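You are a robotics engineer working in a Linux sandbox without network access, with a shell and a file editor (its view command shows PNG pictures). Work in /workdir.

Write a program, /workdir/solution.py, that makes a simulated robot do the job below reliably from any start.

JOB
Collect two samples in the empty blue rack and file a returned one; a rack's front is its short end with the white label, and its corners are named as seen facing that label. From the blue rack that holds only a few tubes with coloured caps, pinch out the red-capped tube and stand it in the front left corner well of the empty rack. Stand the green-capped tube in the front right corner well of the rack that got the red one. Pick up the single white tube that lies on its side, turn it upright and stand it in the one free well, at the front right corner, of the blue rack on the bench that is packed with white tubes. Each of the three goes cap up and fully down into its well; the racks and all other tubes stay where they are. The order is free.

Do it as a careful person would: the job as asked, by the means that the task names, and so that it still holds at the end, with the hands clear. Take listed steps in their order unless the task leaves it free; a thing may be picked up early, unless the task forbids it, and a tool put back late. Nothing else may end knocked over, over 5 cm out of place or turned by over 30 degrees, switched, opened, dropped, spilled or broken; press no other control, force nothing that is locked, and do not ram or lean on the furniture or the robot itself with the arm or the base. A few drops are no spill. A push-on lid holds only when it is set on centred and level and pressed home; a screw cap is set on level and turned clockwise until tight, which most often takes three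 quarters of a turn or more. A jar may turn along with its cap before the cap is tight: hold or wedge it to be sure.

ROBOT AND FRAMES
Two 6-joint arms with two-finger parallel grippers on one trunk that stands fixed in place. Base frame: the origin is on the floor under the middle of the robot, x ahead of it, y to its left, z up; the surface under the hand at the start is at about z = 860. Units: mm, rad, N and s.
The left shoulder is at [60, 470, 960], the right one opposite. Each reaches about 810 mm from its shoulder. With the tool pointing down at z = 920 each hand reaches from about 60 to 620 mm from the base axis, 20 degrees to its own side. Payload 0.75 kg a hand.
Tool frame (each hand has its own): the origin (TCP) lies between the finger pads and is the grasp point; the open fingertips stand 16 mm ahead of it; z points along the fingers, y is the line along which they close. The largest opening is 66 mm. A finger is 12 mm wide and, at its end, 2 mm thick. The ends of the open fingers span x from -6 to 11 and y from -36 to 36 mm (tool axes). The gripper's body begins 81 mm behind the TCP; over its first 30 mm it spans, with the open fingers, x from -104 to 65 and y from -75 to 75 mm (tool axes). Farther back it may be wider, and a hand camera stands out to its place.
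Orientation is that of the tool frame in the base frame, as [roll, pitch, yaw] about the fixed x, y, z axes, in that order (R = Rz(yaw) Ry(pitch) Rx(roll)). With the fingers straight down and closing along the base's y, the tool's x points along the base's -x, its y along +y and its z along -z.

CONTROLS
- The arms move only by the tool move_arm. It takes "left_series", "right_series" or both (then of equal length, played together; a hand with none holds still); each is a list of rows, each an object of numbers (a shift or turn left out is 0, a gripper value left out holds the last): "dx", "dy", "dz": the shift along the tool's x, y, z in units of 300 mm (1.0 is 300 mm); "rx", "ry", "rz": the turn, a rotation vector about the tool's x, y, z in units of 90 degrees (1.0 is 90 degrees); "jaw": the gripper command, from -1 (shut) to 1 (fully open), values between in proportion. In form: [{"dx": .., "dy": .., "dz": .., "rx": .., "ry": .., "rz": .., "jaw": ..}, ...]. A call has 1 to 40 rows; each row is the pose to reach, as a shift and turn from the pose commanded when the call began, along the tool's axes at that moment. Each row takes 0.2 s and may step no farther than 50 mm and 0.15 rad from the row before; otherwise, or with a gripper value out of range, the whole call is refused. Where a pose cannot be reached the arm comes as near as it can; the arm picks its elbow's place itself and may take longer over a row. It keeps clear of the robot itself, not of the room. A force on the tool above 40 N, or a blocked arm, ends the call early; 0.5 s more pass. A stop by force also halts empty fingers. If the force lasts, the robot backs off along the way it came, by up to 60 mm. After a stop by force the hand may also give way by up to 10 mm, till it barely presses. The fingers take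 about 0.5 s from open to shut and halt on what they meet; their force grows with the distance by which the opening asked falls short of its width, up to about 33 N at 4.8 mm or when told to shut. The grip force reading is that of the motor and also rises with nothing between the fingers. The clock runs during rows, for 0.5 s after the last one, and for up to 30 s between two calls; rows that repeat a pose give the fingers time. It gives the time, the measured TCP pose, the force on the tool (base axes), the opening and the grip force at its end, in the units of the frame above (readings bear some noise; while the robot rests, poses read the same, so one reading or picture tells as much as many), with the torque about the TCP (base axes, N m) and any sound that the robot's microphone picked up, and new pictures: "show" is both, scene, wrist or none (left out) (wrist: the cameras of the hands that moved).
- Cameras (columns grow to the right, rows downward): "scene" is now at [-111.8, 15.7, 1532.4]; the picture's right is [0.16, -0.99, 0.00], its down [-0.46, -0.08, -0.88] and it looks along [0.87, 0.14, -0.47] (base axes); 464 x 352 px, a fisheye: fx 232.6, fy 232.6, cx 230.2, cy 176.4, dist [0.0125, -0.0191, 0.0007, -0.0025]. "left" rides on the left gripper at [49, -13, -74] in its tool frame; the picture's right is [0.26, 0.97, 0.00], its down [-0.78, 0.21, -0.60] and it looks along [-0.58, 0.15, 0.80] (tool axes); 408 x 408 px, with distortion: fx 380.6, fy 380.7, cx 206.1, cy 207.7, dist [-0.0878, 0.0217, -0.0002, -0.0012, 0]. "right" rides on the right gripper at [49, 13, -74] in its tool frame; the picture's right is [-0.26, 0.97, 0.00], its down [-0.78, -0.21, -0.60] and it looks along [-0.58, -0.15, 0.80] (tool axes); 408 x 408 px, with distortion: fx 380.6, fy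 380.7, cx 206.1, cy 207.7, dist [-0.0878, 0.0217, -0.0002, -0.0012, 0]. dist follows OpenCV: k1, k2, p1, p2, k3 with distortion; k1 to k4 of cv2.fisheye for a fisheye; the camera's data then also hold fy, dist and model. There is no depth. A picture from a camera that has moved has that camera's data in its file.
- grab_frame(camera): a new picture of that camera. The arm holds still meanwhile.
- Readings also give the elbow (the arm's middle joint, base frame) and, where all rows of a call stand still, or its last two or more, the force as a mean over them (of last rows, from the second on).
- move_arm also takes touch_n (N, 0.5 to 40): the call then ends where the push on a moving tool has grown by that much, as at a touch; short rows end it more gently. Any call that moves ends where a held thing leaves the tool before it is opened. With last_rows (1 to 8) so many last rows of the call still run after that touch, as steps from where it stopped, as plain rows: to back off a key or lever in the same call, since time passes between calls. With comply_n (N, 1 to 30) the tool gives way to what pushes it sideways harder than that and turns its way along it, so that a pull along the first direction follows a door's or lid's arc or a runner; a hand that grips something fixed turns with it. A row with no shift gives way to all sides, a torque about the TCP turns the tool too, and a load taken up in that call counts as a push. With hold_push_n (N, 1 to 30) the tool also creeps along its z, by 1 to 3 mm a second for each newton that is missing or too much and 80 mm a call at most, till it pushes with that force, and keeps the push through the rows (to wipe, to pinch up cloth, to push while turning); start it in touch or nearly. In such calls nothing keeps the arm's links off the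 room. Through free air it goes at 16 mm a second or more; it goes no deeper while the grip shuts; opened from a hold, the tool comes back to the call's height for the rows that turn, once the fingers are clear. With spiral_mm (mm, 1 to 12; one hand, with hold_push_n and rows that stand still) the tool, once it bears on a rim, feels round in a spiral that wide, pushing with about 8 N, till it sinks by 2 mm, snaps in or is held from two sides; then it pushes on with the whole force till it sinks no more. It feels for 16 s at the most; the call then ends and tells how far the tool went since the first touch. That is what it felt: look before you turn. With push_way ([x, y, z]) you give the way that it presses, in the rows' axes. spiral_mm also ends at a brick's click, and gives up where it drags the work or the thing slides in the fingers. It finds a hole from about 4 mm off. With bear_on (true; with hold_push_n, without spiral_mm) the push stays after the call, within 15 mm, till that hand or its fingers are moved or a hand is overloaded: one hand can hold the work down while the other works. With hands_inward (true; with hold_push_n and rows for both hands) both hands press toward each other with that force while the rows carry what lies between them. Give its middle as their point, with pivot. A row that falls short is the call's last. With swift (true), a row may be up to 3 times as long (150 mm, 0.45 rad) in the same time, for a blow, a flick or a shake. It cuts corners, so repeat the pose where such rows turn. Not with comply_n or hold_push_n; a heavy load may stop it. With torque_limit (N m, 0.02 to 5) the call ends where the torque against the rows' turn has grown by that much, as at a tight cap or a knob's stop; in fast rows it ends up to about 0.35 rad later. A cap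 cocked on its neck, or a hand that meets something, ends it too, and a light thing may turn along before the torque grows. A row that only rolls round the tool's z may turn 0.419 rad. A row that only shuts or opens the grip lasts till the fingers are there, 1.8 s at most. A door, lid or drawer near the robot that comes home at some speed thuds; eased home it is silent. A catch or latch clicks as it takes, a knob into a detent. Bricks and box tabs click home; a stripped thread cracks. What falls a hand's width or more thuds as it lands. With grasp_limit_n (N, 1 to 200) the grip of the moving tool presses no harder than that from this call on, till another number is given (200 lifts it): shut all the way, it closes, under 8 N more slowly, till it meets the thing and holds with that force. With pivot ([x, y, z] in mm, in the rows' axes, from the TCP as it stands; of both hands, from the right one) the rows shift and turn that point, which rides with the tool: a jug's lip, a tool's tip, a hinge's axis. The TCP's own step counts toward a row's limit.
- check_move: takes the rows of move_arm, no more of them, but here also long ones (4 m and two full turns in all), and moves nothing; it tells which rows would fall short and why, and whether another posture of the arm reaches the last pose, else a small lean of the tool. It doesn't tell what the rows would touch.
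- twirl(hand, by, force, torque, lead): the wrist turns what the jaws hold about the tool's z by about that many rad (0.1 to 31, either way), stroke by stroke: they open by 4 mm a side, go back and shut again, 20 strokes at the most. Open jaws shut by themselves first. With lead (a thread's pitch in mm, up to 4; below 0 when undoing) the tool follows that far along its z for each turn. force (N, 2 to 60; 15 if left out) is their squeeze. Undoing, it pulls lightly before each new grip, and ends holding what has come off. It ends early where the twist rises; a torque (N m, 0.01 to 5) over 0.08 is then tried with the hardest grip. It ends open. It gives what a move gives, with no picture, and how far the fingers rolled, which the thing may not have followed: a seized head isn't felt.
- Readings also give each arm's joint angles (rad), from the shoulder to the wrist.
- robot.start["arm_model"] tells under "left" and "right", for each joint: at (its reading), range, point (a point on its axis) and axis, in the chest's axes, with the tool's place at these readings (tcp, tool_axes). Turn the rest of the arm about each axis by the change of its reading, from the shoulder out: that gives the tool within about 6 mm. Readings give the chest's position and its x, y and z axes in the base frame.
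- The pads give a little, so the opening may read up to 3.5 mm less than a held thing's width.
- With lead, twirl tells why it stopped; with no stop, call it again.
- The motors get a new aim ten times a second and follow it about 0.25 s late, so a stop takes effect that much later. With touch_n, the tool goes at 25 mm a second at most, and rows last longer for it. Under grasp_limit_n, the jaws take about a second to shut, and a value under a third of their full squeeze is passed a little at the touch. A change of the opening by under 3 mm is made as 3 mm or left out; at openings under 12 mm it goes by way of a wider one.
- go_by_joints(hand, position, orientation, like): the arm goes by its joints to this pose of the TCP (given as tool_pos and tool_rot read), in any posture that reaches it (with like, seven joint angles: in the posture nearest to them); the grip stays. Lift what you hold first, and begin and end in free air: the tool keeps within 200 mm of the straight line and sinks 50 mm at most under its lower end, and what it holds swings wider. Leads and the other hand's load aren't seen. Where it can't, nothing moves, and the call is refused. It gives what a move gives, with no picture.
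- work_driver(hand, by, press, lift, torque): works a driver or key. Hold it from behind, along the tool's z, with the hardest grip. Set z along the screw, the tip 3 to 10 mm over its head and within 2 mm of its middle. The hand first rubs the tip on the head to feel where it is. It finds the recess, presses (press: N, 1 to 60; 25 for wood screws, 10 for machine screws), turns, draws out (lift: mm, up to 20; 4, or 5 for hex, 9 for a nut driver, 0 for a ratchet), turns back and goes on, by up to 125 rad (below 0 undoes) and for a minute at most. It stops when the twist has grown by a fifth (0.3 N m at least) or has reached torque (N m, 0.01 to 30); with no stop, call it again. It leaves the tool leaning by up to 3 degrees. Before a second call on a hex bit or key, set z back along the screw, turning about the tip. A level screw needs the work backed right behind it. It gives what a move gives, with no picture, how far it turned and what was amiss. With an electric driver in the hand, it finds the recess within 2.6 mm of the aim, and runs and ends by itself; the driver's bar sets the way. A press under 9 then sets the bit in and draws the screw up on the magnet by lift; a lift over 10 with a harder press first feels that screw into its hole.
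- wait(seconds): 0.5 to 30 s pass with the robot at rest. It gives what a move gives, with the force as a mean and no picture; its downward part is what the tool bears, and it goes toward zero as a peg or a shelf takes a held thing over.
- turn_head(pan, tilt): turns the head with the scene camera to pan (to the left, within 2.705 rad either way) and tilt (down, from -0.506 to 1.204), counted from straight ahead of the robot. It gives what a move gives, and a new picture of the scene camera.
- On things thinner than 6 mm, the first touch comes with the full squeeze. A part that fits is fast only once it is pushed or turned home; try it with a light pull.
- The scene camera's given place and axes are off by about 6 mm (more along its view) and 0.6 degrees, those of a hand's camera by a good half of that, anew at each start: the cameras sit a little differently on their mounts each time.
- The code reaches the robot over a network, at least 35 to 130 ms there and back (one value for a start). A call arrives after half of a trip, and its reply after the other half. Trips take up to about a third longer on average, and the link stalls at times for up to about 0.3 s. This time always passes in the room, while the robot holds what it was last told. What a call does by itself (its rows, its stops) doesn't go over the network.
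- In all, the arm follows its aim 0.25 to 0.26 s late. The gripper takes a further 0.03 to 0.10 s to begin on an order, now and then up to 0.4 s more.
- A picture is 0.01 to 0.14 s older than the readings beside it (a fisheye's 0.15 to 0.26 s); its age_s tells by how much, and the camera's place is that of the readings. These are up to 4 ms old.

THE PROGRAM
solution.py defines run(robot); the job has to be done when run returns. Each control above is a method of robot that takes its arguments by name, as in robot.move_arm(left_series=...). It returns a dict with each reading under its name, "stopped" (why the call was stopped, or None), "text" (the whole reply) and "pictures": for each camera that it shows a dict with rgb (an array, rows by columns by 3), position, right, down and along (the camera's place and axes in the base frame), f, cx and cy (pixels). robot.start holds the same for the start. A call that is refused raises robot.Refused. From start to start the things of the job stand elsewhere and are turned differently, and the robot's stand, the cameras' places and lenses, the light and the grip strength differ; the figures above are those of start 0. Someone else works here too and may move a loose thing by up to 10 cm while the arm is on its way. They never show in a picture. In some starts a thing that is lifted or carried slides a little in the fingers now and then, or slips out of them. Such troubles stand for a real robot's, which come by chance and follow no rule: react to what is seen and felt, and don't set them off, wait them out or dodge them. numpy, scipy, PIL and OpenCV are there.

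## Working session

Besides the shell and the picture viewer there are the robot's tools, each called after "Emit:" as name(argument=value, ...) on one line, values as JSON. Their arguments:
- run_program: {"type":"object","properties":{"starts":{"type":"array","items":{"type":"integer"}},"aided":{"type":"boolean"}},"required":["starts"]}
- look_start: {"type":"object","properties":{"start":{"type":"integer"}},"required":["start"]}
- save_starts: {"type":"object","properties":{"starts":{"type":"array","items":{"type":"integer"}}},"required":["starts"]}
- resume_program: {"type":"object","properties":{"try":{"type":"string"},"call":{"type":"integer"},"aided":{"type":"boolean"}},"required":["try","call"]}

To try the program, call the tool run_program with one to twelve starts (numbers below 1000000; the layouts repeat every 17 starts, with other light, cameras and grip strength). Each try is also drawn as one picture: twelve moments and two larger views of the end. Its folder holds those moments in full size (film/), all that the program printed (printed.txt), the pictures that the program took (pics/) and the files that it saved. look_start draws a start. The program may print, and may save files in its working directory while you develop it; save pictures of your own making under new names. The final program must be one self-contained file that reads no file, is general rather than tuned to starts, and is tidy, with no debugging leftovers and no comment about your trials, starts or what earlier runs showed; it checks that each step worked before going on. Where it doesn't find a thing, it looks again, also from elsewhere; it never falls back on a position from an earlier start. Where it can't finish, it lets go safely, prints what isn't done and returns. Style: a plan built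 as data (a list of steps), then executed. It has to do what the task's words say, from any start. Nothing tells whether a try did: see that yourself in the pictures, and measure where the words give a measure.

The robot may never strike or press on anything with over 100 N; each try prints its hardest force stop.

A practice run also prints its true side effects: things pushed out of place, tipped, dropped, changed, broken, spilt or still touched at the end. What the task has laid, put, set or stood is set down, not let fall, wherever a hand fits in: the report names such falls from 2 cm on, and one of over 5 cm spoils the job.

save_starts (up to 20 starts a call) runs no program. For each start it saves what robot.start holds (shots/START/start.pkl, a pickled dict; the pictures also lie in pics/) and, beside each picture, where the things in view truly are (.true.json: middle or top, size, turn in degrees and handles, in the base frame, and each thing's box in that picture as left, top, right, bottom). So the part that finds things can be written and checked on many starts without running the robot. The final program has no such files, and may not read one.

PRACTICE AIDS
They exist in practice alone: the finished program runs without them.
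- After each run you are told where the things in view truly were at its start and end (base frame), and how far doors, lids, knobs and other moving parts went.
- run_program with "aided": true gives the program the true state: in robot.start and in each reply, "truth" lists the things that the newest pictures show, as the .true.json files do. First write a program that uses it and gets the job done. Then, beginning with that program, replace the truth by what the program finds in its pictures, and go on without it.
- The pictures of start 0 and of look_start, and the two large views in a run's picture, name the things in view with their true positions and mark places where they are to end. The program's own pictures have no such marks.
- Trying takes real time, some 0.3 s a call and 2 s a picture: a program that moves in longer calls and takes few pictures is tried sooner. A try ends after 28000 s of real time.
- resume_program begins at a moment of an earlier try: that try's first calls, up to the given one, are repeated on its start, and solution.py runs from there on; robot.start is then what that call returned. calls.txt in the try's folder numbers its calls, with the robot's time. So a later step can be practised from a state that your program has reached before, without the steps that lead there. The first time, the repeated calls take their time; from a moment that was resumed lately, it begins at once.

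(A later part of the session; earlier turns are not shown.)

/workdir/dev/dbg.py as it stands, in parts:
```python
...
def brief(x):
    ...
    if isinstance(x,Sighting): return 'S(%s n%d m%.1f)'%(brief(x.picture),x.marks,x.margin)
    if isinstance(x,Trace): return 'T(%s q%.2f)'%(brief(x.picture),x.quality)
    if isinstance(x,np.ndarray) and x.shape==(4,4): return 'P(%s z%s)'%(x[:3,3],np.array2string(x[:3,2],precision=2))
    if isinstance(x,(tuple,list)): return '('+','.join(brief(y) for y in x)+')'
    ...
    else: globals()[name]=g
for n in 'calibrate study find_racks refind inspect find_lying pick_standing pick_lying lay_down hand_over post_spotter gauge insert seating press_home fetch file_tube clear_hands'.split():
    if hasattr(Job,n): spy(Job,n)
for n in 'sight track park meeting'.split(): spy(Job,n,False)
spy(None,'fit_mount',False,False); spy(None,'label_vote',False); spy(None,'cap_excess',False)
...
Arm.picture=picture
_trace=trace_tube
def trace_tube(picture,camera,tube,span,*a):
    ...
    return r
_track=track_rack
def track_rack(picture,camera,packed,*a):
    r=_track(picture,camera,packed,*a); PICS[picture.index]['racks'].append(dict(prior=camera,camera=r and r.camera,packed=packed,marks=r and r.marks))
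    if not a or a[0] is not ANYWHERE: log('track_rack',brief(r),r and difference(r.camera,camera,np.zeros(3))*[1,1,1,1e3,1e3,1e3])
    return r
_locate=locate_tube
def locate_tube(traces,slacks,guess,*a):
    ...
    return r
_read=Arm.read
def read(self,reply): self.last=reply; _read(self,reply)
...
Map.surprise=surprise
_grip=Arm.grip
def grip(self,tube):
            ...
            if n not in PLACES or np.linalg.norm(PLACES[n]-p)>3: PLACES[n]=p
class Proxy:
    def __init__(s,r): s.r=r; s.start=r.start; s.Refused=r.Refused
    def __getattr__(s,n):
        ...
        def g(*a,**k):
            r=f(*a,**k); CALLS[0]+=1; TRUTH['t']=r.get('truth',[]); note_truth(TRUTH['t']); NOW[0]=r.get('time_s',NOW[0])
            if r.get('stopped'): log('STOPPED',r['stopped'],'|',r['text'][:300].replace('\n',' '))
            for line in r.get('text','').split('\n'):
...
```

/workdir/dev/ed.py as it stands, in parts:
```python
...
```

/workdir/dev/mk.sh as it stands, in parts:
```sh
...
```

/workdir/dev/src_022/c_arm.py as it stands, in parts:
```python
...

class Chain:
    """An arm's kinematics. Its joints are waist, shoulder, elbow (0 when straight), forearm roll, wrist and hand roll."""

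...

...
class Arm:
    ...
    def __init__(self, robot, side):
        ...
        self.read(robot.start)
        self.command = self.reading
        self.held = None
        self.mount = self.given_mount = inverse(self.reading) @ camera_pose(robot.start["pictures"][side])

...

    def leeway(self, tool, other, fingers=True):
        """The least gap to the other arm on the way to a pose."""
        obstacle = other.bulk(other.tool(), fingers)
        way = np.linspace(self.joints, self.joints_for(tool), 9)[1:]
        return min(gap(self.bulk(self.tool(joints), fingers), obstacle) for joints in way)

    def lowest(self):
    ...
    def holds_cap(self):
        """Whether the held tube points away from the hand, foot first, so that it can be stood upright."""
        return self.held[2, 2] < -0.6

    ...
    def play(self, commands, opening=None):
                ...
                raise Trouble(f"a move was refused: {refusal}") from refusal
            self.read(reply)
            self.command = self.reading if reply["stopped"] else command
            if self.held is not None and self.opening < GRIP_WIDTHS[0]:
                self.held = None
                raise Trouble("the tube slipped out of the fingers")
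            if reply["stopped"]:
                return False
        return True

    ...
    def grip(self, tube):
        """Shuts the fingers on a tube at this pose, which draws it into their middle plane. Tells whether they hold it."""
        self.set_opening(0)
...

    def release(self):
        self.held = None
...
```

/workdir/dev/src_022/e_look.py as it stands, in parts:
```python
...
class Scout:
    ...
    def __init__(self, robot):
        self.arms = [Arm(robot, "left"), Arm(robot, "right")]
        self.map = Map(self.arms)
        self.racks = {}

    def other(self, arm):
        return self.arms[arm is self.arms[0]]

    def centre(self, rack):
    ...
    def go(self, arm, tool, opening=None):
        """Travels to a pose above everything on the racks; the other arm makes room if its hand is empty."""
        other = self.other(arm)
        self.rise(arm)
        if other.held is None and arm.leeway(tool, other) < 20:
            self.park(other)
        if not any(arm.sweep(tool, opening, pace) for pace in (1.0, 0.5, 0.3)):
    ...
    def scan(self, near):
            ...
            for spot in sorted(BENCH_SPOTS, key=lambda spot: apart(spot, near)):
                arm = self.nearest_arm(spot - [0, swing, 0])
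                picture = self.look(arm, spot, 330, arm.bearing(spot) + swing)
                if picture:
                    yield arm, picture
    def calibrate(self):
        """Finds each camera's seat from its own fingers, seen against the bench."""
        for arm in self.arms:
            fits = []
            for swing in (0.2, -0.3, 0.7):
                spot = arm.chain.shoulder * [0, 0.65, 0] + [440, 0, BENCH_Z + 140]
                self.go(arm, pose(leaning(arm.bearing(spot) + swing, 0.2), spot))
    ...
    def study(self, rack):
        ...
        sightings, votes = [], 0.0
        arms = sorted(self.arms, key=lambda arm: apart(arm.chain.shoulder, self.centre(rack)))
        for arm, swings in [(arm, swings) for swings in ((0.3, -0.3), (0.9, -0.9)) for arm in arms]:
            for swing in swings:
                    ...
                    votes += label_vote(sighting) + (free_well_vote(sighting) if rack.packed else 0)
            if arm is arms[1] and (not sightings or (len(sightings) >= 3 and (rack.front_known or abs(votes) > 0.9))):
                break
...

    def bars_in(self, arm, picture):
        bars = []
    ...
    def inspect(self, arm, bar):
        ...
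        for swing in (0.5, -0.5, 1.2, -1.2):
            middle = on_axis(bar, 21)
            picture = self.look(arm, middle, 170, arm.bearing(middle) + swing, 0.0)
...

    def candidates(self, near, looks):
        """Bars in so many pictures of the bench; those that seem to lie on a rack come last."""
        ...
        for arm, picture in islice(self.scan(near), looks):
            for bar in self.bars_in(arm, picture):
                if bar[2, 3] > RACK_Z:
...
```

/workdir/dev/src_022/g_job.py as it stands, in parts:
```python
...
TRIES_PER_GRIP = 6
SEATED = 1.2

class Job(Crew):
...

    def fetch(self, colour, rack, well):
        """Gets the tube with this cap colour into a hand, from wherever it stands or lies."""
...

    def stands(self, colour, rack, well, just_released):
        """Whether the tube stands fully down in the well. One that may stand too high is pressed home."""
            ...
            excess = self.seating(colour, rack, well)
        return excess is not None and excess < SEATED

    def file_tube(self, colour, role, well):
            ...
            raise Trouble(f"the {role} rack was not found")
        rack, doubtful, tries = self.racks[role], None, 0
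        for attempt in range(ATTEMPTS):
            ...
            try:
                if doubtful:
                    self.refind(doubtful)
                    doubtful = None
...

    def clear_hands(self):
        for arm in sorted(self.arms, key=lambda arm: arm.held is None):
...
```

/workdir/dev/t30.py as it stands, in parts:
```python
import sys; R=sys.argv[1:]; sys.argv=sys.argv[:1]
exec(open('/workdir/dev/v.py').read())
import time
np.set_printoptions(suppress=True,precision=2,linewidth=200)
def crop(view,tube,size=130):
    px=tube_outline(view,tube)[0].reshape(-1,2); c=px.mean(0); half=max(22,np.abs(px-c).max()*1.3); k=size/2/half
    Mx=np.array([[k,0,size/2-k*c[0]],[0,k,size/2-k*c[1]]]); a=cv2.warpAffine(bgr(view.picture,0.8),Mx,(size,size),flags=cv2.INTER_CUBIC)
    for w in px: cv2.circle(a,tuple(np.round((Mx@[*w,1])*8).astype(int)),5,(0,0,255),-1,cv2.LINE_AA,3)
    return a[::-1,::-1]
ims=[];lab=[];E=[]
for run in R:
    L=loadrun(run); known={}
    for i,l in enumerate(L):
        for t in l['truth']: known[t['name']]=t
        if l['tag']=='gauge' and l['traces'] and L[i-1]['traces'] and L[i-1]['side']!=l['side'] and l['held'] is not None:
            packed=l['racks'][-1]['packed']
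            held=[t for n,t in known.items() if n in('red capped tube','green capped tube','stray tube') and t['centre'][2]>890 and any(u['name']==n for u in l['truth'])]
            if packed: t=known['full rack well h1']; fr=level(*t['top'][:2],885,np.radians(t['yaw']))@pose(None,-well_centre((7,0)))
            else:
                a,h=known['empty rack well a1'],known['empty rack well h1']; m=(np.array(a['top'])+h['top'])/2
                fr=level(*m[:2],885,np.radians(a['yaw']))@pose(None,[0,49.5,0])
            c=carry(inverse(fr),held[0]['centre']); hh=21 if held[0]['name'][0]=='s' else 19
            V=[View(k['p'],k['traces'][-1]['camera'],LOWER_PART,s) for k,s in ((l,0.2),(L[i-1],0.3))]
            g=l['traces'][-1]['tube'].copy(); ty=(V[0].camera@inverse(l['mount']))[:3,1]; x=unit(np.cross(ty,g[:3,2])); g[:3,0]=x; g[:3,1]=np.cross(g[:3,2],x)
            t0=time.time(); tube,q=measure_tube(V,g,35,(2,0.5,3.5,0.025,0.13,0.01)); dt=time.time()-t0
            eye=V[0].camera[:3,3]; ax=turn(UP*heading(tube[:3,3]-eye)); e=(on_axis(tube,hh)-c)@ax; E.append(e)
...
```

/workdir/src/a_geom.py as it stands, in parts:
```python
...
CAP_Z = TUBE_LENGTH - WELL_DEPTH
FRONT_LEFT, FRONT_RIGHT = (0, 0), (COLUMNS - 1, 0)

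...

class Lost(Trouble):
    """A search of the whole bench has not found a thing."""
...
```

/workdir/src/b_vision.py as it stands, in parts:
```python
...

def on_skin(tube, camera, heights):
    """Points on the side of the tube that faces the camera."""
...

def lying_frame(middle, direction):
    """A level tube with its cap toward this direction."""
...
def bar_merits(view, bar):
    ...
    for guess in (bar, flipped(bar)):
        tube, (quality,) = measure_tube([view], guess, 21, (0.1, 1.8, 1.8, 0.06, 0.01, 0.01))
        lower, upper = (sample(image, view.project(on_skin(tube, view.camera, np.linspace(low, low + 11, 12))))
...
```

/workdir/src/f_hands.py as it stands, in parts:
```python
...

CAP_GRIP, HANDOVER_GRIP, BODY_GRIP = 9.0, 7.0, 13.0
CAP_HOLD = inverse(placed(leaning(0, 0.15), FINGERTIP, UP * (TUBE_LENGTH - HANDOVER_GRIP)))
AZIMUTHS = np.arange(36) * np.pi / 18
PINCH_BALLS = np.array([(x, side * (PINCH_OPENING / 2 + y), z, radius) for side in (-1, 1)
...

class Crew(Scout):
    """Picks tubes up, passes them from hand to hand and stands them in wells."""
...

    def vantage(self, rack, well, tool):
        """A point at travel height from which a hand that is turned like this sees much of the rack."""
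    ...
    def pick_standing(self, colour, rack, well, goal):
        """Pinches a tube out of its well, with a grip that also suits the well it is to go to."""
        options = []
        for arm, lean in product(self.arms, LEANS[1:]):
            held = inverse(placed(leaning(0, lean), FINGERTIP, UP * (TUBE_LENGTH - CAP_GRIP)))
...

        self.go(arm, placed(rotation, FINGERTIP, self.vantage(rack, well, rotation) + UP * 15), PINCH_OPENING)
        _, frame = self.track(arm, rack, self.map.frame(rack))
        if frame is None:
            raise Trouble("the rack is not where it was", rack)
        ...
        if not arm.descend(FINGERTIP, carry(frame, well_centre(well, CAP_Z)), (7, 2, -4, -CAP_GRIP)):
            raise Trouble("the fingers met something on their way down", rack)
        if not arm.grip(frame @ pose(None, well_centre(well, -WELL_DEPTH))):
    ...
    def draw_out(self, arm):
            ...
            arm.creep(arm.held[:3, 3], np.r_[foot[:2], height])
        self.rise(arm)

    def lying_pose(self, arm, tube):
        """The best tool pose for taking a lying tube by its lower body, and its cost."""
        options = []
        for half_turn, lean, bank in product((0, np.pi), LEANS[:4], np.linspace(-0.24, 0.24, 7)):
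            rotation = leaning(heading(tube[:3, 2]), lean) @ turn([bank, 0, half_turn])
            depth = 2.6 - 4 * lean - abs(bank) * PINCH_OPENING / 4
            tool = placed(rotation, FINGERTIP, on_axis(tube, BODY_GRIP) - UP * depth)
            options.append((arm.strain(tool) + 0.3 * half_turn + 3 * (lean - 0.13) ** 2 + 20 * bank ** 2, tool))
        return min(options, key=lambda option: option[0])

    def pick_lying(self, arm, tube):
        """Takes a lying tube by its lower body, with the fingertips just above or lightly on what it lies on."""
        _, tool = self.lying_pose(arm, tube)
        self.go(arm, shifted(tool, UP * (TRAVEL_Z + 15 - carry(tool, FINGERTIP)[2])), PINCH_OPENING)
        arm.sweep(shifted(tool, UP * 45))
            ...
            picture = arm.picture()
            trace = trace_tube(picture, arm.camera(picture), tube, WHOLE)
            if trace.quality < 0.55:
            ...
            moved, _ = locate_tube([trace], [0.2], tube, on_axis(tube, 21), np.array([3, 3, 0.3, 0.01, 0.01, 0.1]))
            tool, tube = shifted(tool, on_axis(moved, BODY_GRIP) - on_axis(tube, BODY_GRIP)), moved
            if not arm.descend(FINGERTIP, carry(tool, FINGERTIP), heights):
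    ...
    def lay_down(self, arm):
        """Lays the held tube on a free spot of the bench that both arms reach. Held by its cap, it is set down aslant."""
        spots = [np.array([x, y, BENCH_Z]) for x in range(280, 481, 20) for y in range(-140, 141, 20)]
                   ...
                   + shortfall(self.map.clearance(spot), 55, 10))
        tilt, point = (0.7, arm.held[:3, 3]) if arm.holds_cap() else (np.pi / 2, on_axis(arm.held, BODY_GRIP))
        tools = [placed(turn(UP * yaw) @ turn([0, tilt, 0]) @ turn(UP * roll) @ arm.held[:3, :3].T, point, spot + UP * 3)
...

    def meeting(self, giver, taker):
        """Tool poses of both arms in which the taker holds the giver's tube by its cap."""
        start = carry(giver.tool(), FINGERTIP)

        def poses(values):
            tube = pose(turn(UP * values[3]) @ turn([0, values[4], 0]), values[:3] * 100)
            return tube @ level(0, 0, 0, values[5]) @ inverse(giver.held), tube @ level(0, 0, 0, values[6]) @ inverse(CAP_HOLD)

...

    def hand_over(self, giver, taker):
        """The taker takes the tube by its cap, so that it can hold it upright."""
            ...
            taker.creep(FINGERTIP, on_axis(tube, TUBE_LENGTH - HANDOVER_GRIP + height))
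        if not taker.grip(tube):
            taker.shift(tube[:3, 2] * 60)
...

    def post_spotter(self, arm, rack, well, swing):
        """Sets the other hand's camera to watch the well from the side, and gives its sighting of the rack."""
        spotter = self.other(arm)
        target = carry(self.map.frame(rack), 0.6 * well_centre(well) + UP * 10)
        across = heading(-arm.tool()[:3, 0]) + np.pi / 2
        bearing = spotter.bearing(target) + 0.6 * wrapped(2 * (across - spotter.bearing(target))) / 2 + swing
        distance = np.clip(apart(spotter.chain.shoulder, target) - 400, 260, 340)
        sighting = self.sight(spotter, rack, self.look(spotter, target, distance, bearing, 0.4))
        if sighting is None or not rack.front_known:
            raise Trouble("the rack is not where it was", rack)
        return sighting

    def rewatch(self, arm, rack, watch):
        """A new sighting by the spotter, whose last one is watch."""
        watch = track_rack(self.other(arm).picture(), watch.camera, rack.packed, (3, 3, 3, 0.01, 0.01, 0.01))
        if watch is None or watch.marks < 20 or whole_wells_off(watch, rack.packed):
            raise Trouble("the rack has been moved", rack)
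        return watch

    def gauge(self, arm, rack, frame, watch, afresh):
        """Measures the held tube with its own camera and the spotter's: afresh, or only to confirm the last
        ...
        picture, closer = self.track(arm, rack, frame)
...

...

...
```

View /workdir/start0/pics/000_scene.png

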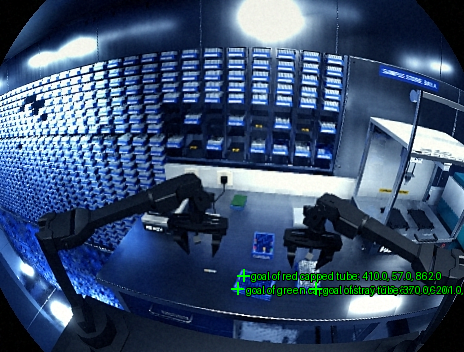

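```bash
cd /workdir && cat > dev/x1.py <<'E'
exec(open('/workdir/dev/ed.py').read())
# ---- geometry
sub(A,'FRONT_LEFT, FRONT_RIGHT = (0, 0), (COLUMNS - 1, 0)','FRONT_LEFT, FRONT_RIGHT, SPARE_WELL = (0, 0), (COLUMNS - 1, 0), (3, 7)')
sub(B,'''def lying_frame(''','''def measure_lying(view, guess, spread):
    tube, (quality,) = measure_tube([view], guess, TUBE_LENGTH / 2, (0.1, spread, spread, 0.06, 0.01, 0.01))
    return tube, quality


def lying_frame(''')
sub(B,'tube, (quality,) = measure_tube([view], guess, 21, (0.1, 1.8, 1.8, 0.06, 0.01, 0.01))','tube, quality = measure_lying(view, guess, 1.8)')
# ---- arms
sub(C,'''class Chain:''','''def pinched(held):
    """A tube's pose in the tool frame once the fingers have drawn it into their middle plane."""
    axis, height = unit(held[:3, 2] * [1, 0, 1]), (FINGERTIP - held[:3, 3]) @ held[:3, 2]
    return pose(np.c_[np.cross([0, 1, 0], axis), [0, 1, 0], axis], on_axis(held, height) * [1, 0, 1] - height * axis)


class Chain:''')
sub(C,'''        self.command = self.reading
        self.held = None
''','''        self.command = self.reading
        self.held = self.other = None
''')
sub(C,'''    def leeway(self, tool, other, fingers=True):
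        """The least gap to the other arm on the way to a pose."""
        obstacle = other.bulk(other.tool(), fingers)
        way = np.linspace(self.joints, self.joints_for(tool), 9)[1:]
        return min(gap(self.bulk(self.tool(joints), fingers), obstacle) for joints in way)
''','''    def leeway(self, tool):
        """The least gap to the other arm on the way to a pose."""
        obstacle = self.other.bulk(self.other.tool())
        way = np.linspace(self.joints, self.joints_for(tool), 9)[1:]
        return min(gap(self.bulk(self.tool(joints)), obstacle) for joints in way)
''')
sub(C,'''        """Whether the held tube points away from the hand, foot first, so that it can be stood upright."""
        return self.held[2, 2] < -0.6''','''        """Whether the tube is held by its upper end, so that it can be stood in a well."""
        return np.linalg.norm(self.held[:3, 3] - FINGERTIP) > 0.6 * TUBE_LENGTH''')
sub(C,'''            self.read(reply)
            self.command = self.reading if reply["stopped"] else command
            if self.held is not None and self.opening < GRIP_WIDTHS[0]:
                self.held = None
                raise Trouble("the tube slipped out of the fingers")
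''','''            self.read(reply)
            self.other.read(reply)
            self.command = self.reading if reply["stopped"] else command
            for arm in (self, self.other):
                if arm.held is not None and arm.opening < GRIP_WIDTHS[0]:
                    arm.held = None
                    raise Slipped(carry(arm.tool(), FINGERTIP))
''')
between(C,'''        """Shuts the fingers on a tube at this pose''','''    def release''','''        """Shuts the fingers on a tube at this pose. Tells whether they hold it."""
        self.set_opening(0)
        if GRIP_WIDTHS[0] < self.opening < GRIP_WIDTHS[1]:
            self.held = pinched(inverse(self.tool()) @ tube)
        else:
            self.set_opening(PINCH_OPENING)
        return self.held is not None

''')
sub(A,'''class Lost(Trouble):''','''class Slipped(Trouble):
    """A tube has left the fingers at this place."""

    def __init__(self, place):
        super().__init__("it slipped out of the fingers")
        self.place = place


class Lost(Trouble):''')
# ---- scout
sub(E,'''        self.map = Map(self.arms)
        self.racks = {}

    def other(self, arm):
        return self.arms[arm is self.arms[0]]
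''','''        self.arms[0].other, self.arms[1].other = self.arms[::-1]
        self.map = Map(self.arms)
        self.racks = {}
''')
sub(E,'''        other = self.other(arm)
        self.rise(arm)
        if other.held is None and arm.leeway(tool, other) < 20:
            self.park(other)''','''        self.rise(arm)
        if arm.other.held is None and arm.leeway(tool) < 20:
            self.park(arm.other)''')
sub(E,'other = self.other(arm)','other = arm.other',0)
sub(E,'arm.leeway(tool, other)','arm.leeway(tool)',0)
sub(E,'''        arms = sorted(self.arms, key=lambda arm: apart(arm.chain.shoulder, self.centre(rack)))
''','''        arms = [arm for arm in self.arms if arm.held is None]
        arms.sort(key=lambda arm: apart(arm.chain.shoulder, self.centre(rack)))
        if len(arms) == 1:
            self.park(arms[0].other)
''')
sub(E,'if arm is arms[1] and','if arm is arms[-1] and')
sub(E,'''                arm = self.nearest_arm(spot - [0, swing, 0])
''','''                arm = self.nearest_arm(spot - [0, swing, 0])
                arm = arm if arm.held is None else arm.other
''')
between(E,'    def bars_in(','    def candidates(','''    def bars_in(self, view):
        return [bar for support in (BENCH_Z, RACK_Z) for bar in search_bars(view.picture, view.camera, support + TUBE_RADIUS)[:8]
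                if self.map.support(middle_of(bar)) == support and bar_merits(view, bar).any()]

    def inspect(self, arm, bar):
        """Looks at a bar from several sides. If it is a lying tube, gives its pose and its cap's colour."""
        seen, merits = [], np.zeros(2)
        for swing in (0.5, -0.5, 1.2, -1.2):
            middle = middle_of(bar)
            picture = self.look(arm, middle, 170, arm.bearing(middle) + swing, 0.0)
            view = picture and View(picture, arm.camera(picture), WHOLE)
            near = [each for each in (self.bars_in(view) if view else [])
                    if np.linalg.norm(middle_of(each) - middle) < (8 if seen else 30)]
            if near:
                bar = near[0] if near[0][:3, 2] @ bar[:3, 2] > 0 else flipped(near[0])
                seen.append((view, bar))
                merits += bar_merits(view, bar)
            if (swing < 0 and not seen) or (len(seen) >= 2 and abs(merits[0] - merits[1]) > 0.3):
                break
        if len(seen) < 2:
            return None
        colours = []
        for view, bar in seen:
            tube, _ = measure_lying(view, flipped(bar) if merits.argmax() else bar, 1.8)
            colours.append(colour_name(np.median(sample(view.picture.rgb, view.project(on_skin(tube, view.camera, [39, 40, 41]))), 0)))
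        return tube, next((name for name in ("red", "green") if name in colours), "white")

''')
sub(E,'for bar in self.bars_in(arm, picture):','for bar in self.bars_in(View(picture, arm.camera(picture), WHOLE)):')
sub(E,'middle = on_axis(bar, 21)','middle = middle_of(bar)',0)
sub(B,'''def on_skin(''','''def middle_of(tube):
    return on_axis(tube, TUBE_LENGTH / 2)


def on_skin(''')
# ---- hands
sub(F,'''CAP_GRIP, HANDOVER_GRIP, BODY_GRIP = 9.0, 7.0, 13.0
CAP_HOLD = inverse(placed(leaning(0, 0.15), FINGERTIP, UP * (TUBE_LENGTH - HANDOVER_GRIP)))
''','''CAP_GRIP, BODY_GRIP = TUBE_LENGTH - 9, 13.0
''')
sub(F,'''class Crew(Scout):''','''def hold(lean, height):
    """A tube's pose in the tool frame if leaning fingers have taken it from above, with their tips at this height on it."""
    return inverse(placed(leaning(0, lean), FINGERTIP, UP * height))


class Crew(Scout):''')
sub(F,'''    def vantage(''','''    def best_hold(self, arm, *places):
        """The hold by the cap that best suits all these wells, each given with its rack, and its cost."""
        cost, lean = min((sum(self.standing_pose(arm, hold(lean, CAP_GRIP), *place)[0] for place in places)
                          + 2 * (lean - 0.2) ** 2, lean) for lean in LEANS[1:])
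        return cost, hold(lean, CAP_GRIP)

    def vantage(''')
between(F,'''        options = []
        for arm, lean in product(self.arms, LEANS[1:]):''','''        self.go(arm, placed(rotation, FINGERTIP, self.vantage''','''        holds = {arm: self.best_hold(arm, (rack, well), goal) for arm in self.arms}
        arm = min(holds, key=lambda arm: holds[arm][0])
        rotation = self.standing_pose(arm, holds[arm][1], rack, well)[1][:3, :3]
''')
between(F,'''        _, frame = self.track(arm, rack, self.map.frame(rack))
        if frame is None:''','''            raise Trouble("the fingers met something on their way down", rack)''','''        picture, frame = self.track(arm, rack, self.map.frame(rack))
        if frame is None:
            raise Trouble("the rack is not where it was", rack)
        if cap_colour(Sighting(picture, inverse(frame) @ arm.camera(picture), 0), well) not in (colour, None):
            raise Trouble(f"the {colour} cap is not where it was", rack)
        arm.poise(placed(rotation, FINGERTIP, carry(frame, well_centre(well, CAP_Z + 26))))
        arm.descend(FINGERTIP, carry(frame, well_centre(well, CAP_Z)), (19, 13))
        _, closer = self.track(arm, rack, frame)
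        frame = frame if closer is None else closer
        if not arm.descend(FINGERTIP, carry(frame, well_centre(well, CAP_Z)), (7, 2, -4, CAP_GRIP - TUBE_LENGTH)):
''')
between(F,'    def lying_pose(','    def pick_lying(','''    def lying_pose(self, arm, tube):
        """The best tool pose for taking a lying tube by its lower body, and its cost.
        Fingers that close at a twist to the tube turn it into line."""
        options = []
        for half_turn, twist, lean, bank in product((0, np.pi), (-0.45, 0, 0.45), LEANS_ALONG, np.linspace(-0.3, 0.3, 5)):
            rotation = leaning(heading(tube[:3, 2]) + twist, lean) @ turn([bank, 0, half_turn])
            depth = 2.6 - 4 * abs(lean) - abs(bank) * PINCH_OPENING / 4
            tool = placed(rotation, FINGERTIP, on_axis(tube, BODY_GRIP) - UP * depth)
            room = min(self.map.clearance(ball) - radius for ball, radius in zip(carry(tool, PINCH_BALLS[:, :3]), PINCH_BALLS[:, 3]))
            options.append((arm.strain(tool) + 0.3 * half_turn + 4 * twist ** 2 + 3 * (lean - 0.13) ** 2 + 20 * bank ** 2
                            + (shortfall(room, 1, 3) if tube[2, 3] < RACK_Z else 0), tool))
        return min(options, key=lambda option: option[0])

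''')
sub(F,'AZIMUTHS =','LEANS_ALONG = np.arange(-3, 6) * 0.13\nAZIMUTHS =')
between(F,'''            trace = trace_tube(picture, arm.camera(picture), tube, WHOLE)''','''            tool, tube = shifted(''','''            moved, quality = measure_lying(View(picture, arm.camera(picture), WHOLE), tube, 3.0)
            if quality < 0.55:
                raise Trouble("the lying tube is not where it was")
''')
between(F,'''        """Lays the held tube on a free spot''','''        tilt, point =''','''        """Lays the held tube on a free spot of the bench beside the racks. Held by its cap, it is set down aslant."""
        front = min(self.centre(rack)[0] for rack in self.map.racks)
        spots = [np.array([front + x, y, BENCH_Z]) for x in range(0, 121, 20) for y in range(-300, 301, 20)]
        spot = min(spots, key=lambda spot: abs(apart(arm.chain.shoulder, spot) - 400) / 50 + abs(spot[1]) / 200
                   + shortfall(self.map.clearance(spot), 70, 10))
''')
sub(F,'''    def meeting(self, giver, taker):
        """Tool poses of both arms in which the taker holds the giver's tube by its cap."""
        start = carry(giver.tool(), FINGERTIP)
''','''    def meeting(self, giver, wanted):
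        """Tool poses of both arms in which the other one holds the giver's tube as wanted."""
        taker, start = giver.other, carry(giver.tool(), FINGERTIP)
''')
sub(F,'inverse(CAP_HOLD)','inverse(wanted)')
between(F,'    def hand_over(','        if not taker.grip(tube):','''    def hand_over(self, giver, wanted):
        """The other hand takes the tube by its cap, so that it can hold it upright."""
        taker, (giving, taking) = giver.other, self.meeting(giver, wanted)
        self.park(taker)
        self.go(giver, giving)
        tube = giver.tool() @ giver.held
        taking = shifted(taking, on_axis(tube, CAP_GRIP) - carry(taking, FINGERTIP))
        self.go(taker, shifted(taking, tube[:3, 2] * 110), PINCH_OPENING + 6)
        views = []
        for height, aside in ((42, 25), (42, -25), (26, 0)):
            taker.sweep(shifted(taking, tube[:3, 2] * height + taking[:3, 1] * aside))
            picture = taker.picture()
            views.append(View(picture, inverse(giver.tool()) @ taker.camera(picture), UPPER_PART, 0.8))
        held, qualities = measure_tube(views, giver.held, BODY_GRIP, (2.2, 2.2, 4, 0.06, 0.09, 0.01))
        if (qualities > 0.65).sum() < 2:
            taker.shift(tube[:3, 2] * 60)
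            raise Trouble("the tube was not seen clearly in the other hand")
        for height in (17, 12, 7, 3, 0):
            taker.creep(FINGERTIP, on_axis(giver.tool() @ held, CAP_GRIP + height))
''')
sub(F,'if not taker.grip(tube):','if not taker.grip(giver.tool() @ held):')
between(F,'    def post_spotter(','    def seating(','''    def post_spotter(self, arm, rack, well, swing):
        """Sets the other hand's camera to watch the well from the side. Gives the rack's frame as that hand sees it."""
        spotter = arm.other
        target = carry(self.map.frame(rack), 0.6 * well_centre(well) + UP * 10)
        across = heading(-arm.tool()[:3, 0]) + np.pi / 2
        bearing = spotter.bearing(target) + 0.6 * wrapped(2 * (across - spotter.bearing(target))) / 2 + swing
        distance = np.clip(apart(spotter.chain.shoulder, target) - 400, 260, 340)
        sighting = self.sight(spotter, rack, self.look(spotter, target, distance, bearing, 0.4))
        if sighting is None or not rack.front_known:
            raise Trouble("the rack is not where it was", rack)
        return spotter.camera(sighting.picture) @ inverse(sighting.camera)

    def watch(self, arm, rack, frames):
        """A view of the held tube's lower part in the rack's frame. frames holds that frame as each hand last saw it."""
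        picture, frame = self.track(arm, rack, frames[arm])
        if frame is not None:
            frames[arm] = frame
        elif arm.held is None:
            raise Trouble("the rack has been moved", rack)
        return View(picture, inverse(frames[arm]) @ arm.camera(picture), LOWER_PART, 0.5 if frame is None else 0.25)

    def gauge(self, arm, rack, frames):
        """The held tube's pose in the tool frame, by its own camera and the spotter's; None unless both see it clearly."""
        views = [self.watch(each, rack, frames) for each in (arm.other, arm)]
        tool = inverse(frames[arm]) @ arm.tool()
        tube, qualities = measure_tube(views, tool @ pinched(arm.held), CAP_GRIP + 2, (2, 0.5, 3.5, 0.025, 0.13, 0.01))
        return inverse(tool) @ tube if qualities.min() > 0.6 and qualities.max() > 0.8 else None

    def line_up(self, arm, rack, well, swing):
        """Brings the held tube upright just over a well, measuring it on the way. Gives the rack's frames."""
        _, tool = self.standing_pose(arm, arm.held, rack, well)
        self.go(arm, placed(tool[:3, :3], arm.held[:3, 3], self.vantage(rack, well, tool)))
        frames = {arm.other: self.post_spotter(arm, rack, well, swing), arm: self.map.frame(rack)}
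        first = self.gauge(arm, rack, frames)
        if first is None:
            raise Trouble("the tube was not seen clearly in the fingers")
        arm.held, mouth = first, carry(frames[arm], well_centre(well))
        upright = turn(np.cross(arm.tool()[:3, :3] @ first[:3, 2], frames[arm][:3, 2])) @ arm.tool()[:3, :3]
        arm.poise(placed(upright, first[:3, 3], mouth + UP * (CAP_Z + 22)))
        if not arm.descend(first[:3, 3], mouth, (34, 28, 23) if rack.packed else (34, 28, 23, 17, 12)):
            raise Trouble("the tube met something on its way down")
        second = self.gauge(arm, rack, frames)
        if second is not None:
            arm.held = second
            if np.linalg.norm(second[:3, 3] - first[:3, 3]) > 2.5:
                raise Trouble("the tube has slid in the fingers")
            arm.held = shifted(second, 0.3 * (first[:3, 3] - second[:3, 3]))
        return frames

    def insert(self, arm, rack, well, swing):
        """Lowers the held tube into a well as far as the fingers can go, and lets go."""
        frames = self.line_up(arm, rack, well, swing)
        foot, mouth = arm.held[:3, 3], carry(frames[arm], well_centre(well))
        self.map.loosen(rack.slot, [1.5, 1.5, 0.03])
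        if not arm.descend(foot, mouth, (17, 12) * rack.packed + (8, 5, 2, -2.5, -6)):
            raise Trouble("the tube landed on the well's rim")
        fingers_above_foot = (arm.tool()[:3, :3] @ (FINGERTIP - foot))[2]
        depth = min(WELL_DEPTH - 1.5, fingers_above_foot - 2.5 - CAP_Z * rack.packed)
        arm.descend(foot, mouth, np.linspace(-6, -depth, int(depth / 6) + 1)[1:])
        self.watch(arm.other, rack, frames)
        arm.release()
        self.rise(arm)

''')
sub(F,'inverse(placed(leaning(0, 0.1), FINGERTIP, UP * TUBE_LENGTH))','hold(0.1, TUBE_LENGTH)')
# ---- job
between(G,'    def fetch(','    def stands(','''    def destination(self, arm, goal):
        """The goal if this arm reaches it, else a spare well from which the other arm can take the tube on."""
        return goal if self.best_hold(arm, goal)[0] < OUT_OF_REACH else (self.racks["empty"], SPARE_WELL)

    def fetch(self, colour, goal):
        """Gets the tube with this cap colour into a hand, from wherever it stands or lies."""
        roles = ("source", "empty") if colour != "white" else ("empty",) if colour in self.last_seen else ()
        for looks in (0, 6, 45):
            tube = self.find_lying(colour, self.last_seen.get(colour, BENCH_MIDDLE), looks)
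            if tube is not None:
                self.last_seen[colour] = middle_of(tube)
                costs = {arm: self.lying_pose(arm, tube)[0] + 3 * (self.destination(arm.other, goal) != goal) for arm in self.arms}
                return self.pick_lying(min(costs, key=costs.get), tube)
            for rack in (self.racks[role] for role in roles if role in self.racks):
                if looks:
                    self.refind(rack)
                for well, name in rack.caps.items():
                    if name == colour:
                        self.last_seen[colour] = self.centre(rack)
                        return self.pick_standing(colour, rack, well, goal)
        raise Lost(f"no tube with a {colour} cap was found")

    def deliver(self, colour, goal, swing):
        """Stands the tube that a hand holds in its well, or in a spare one on the way there. Gives that place."""
        arm = self.holder()
        if not arm.holds_cap():
            self.hand_over(arm, self.best_hold(arm.other, self.destination(arm.other, goal))[1])
            arm = arm.other
        rack, well = self.destination(arm, goal)
        self.insert(arm, rack, well, swing)
        self.last_seen[colour] = self.centre(rack)
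        if not self.stands(colour, rack, well, True):
            raise Trouble("it does not stand in its well", rack)
        rack.caps[well] = colour
        return rack, well

''')
between(G,'        rack, doubtful, tries =','    def clear_hands(','''        goal, doubtful, tries = (self.racks[role], well), None, 0
        for _ in range(ATTEMPTS):
            try:
                if doubtful:
                    self.refind(doubtful)
                    doubtful = None
                if self.holder() and tries >= TRIES_PER_GRIP:
                    self.last_seen[colour] = self.lay_down(self.holder())
                if not self.holder():
                    if colour in self.last_seen and self.stands(colour, *goal, False):
                        return
                    self.fetch(colour, goal)
                    tries = 0
                tries += 1
                if self.deliver(colour, goal, (0, 0.4, -0.4)[(tries - 1) % 3]) == goal:
                    return
            except Lost:
                raise
            except Trouble as trouble:
                print(f"The {colour} tube: {trouble}.")
                doubtful = trouble.rack or doubtful
                if isinstance(trouble, Slipped):
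                    self.last_seen[colour] = trouble.place
        raise Trouble("too many attempts failed")

''')
sub(G,'SEATED = 1.2','OUT_OF_REACH = 8\nSEATED = 1.2')
sub(G,'''            try:
                if doubtful:''','''            try:
                for arm in self.arms:
                    self.rise(arm)
                if doubtful:''')
E
python3 dev/x1.py && grep -n "self.other(\|CAP_HOLD\|HANDOVER\|locate_tube\|trace_bar" src/*.py; dev/mk.sh
```

```text
(no output)
```

```bash
cd /workdir && cat > dev/x1.py <<'E'
exec(open('/workdir/dev/ed.py').read())
sub(G,'''        rack.caps[well] = colour
        return rack, well''','''        return rack, well''')
sub(G,'''        return excess is not None and excess < SEATED
''','''        if excess is None or excess > SEATED:
            return False
        rack.caps[well] = colour
        return True
''')
P='dev/dbg.py'
sub(P,"    if isinstance(x,Trace): return 'T(%s q%.2f)'%(brief(x.picture),x.quality)\n","    if isinstance(x,View): return brief(x.picture)\n    if isinstance(x,dict): return '{}'\n")
sub(P,'post_spotter gauge insert seating','post_spotter gauge insert deliver seating')
between(P,'_trace=trace_tube','_track=track_rack','''_measure=measure_tube
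def measure_tube(views,guess,*a):
    r=_measure(views,guess,*a)
    for v,q in zip(views,r[1]): PICS[v.picture.index]['traces'].append(dict(camera=v.camera,guess=guess,tube=r[0],span=v.span,slack=v.slack,args=a,quality=q,group=[w.picture.index for w in views]))
    if STACK[-1] in ('gauge','hand_over','pick_lying'):
        d=inverse(guess)@r[0]; log('measure',brief(views),'q',np.array2string(r[1],precision=2),'foot',d[:3,3],'cap',on_axis(d,42)-UP*42)
    return r
''')
between(P,'_locate=locate_tube','_read=Arm.read','')
sub(P,"            if r.get('stopped'):","            if NOW[0]>TIME_CAP: raise TimeUp()\n            if r.get('stopped'):")
sub(P,"class Proxy:","TIME_CAP=700\nclass TimeUp(Exception): pass\nclass Proxy:")
sub(P,"_grip=Arm.grip","""_sweep=Arm.sweep
def sweep(self,*a,**k):
    r=_sweep(self,*a,**k); d=self.reading[:3,3]-self.command[:3,3]
    if np.linalg.norm(d)>25: log('LAG',self.side,d)
    return r
Arm.sweep=sweep
_grip=Arm.grip""")
sub(P,"    if not a or a[0] is not ANYWHERE: log(","    if (not a or a[0] is not ANYWHERE) and (r is None or np.abs(difference(r.camera,camera,np.zeros(3))[:3]).max()>0.8): log(")
sub(P,"for n in 'sight track park meeting'","for n in 'sight meeting'")
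between('dev/v.py','if A:',None,'''def crop(view,tube,size=130):
    px=tube_outline(view,tube)[0].reshape(-1,2); c=px.mean(0); half=max(22,np.abs(px-c).max()*1.3); k=size/2/half
    Mx=np.array([[k,0,size/2-k*c[0]],[0,k,size/2-k*c[1]]]); a=cv2.warpAffine(bgr(view.picture,0.8),Mx,(size,size),flags=cv2.INTER_CUBIC)
    for w in px: cv2.circle(a,tuple(np.round((Mx@[*w,1])*8).astype(int)),5,(0,0,255),-1,cv2.LINE_AA,3)
    return a[::-1,::-1]
if A:
    L=loadrun(A[0]); ims=[];lab=[]
    for i in eval('np.r_['+A[3].replace('N',str(len(L)))+']'):
        l=L[i]; p=l['p']; a=bgr(p,0.8)
        if len(A)>4:
            for t in l['traces'][-int(A[4]):]:
                ims.append(crop(View(p,t['camera'],t['span']),t['tube'])); lab.append(f"{i} {l['tag'][:4]} {t['quality']:.2f}")
            continue
        for r in l['racks']:
            if r['camera'] is not None: draw_rack(a,p,r['camera'],h=19*r['packed'])
            else: draw_rack(a,p,r['prior'],(255,0,255),h=19*r['packed'])
        for t in l['traces']:
            for q in View(p,t['camera'],t['span']).ends(t['tube']): cv2.circle(a,tuple(np.round(q).astype(int)),2,(0,0,255),-1)
        ims.append(a[::-1,::-1]); lab.append(f"{i} {l['side'][0]} {l['tag']}")
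    mont(ims,'/workdir/dev/m.png',int(A[1]),float(A[2]),lab)
''')
E
python3 dev/x1.py && dev/mk.sh dev/dbg.py
```

```text
(no output)
```

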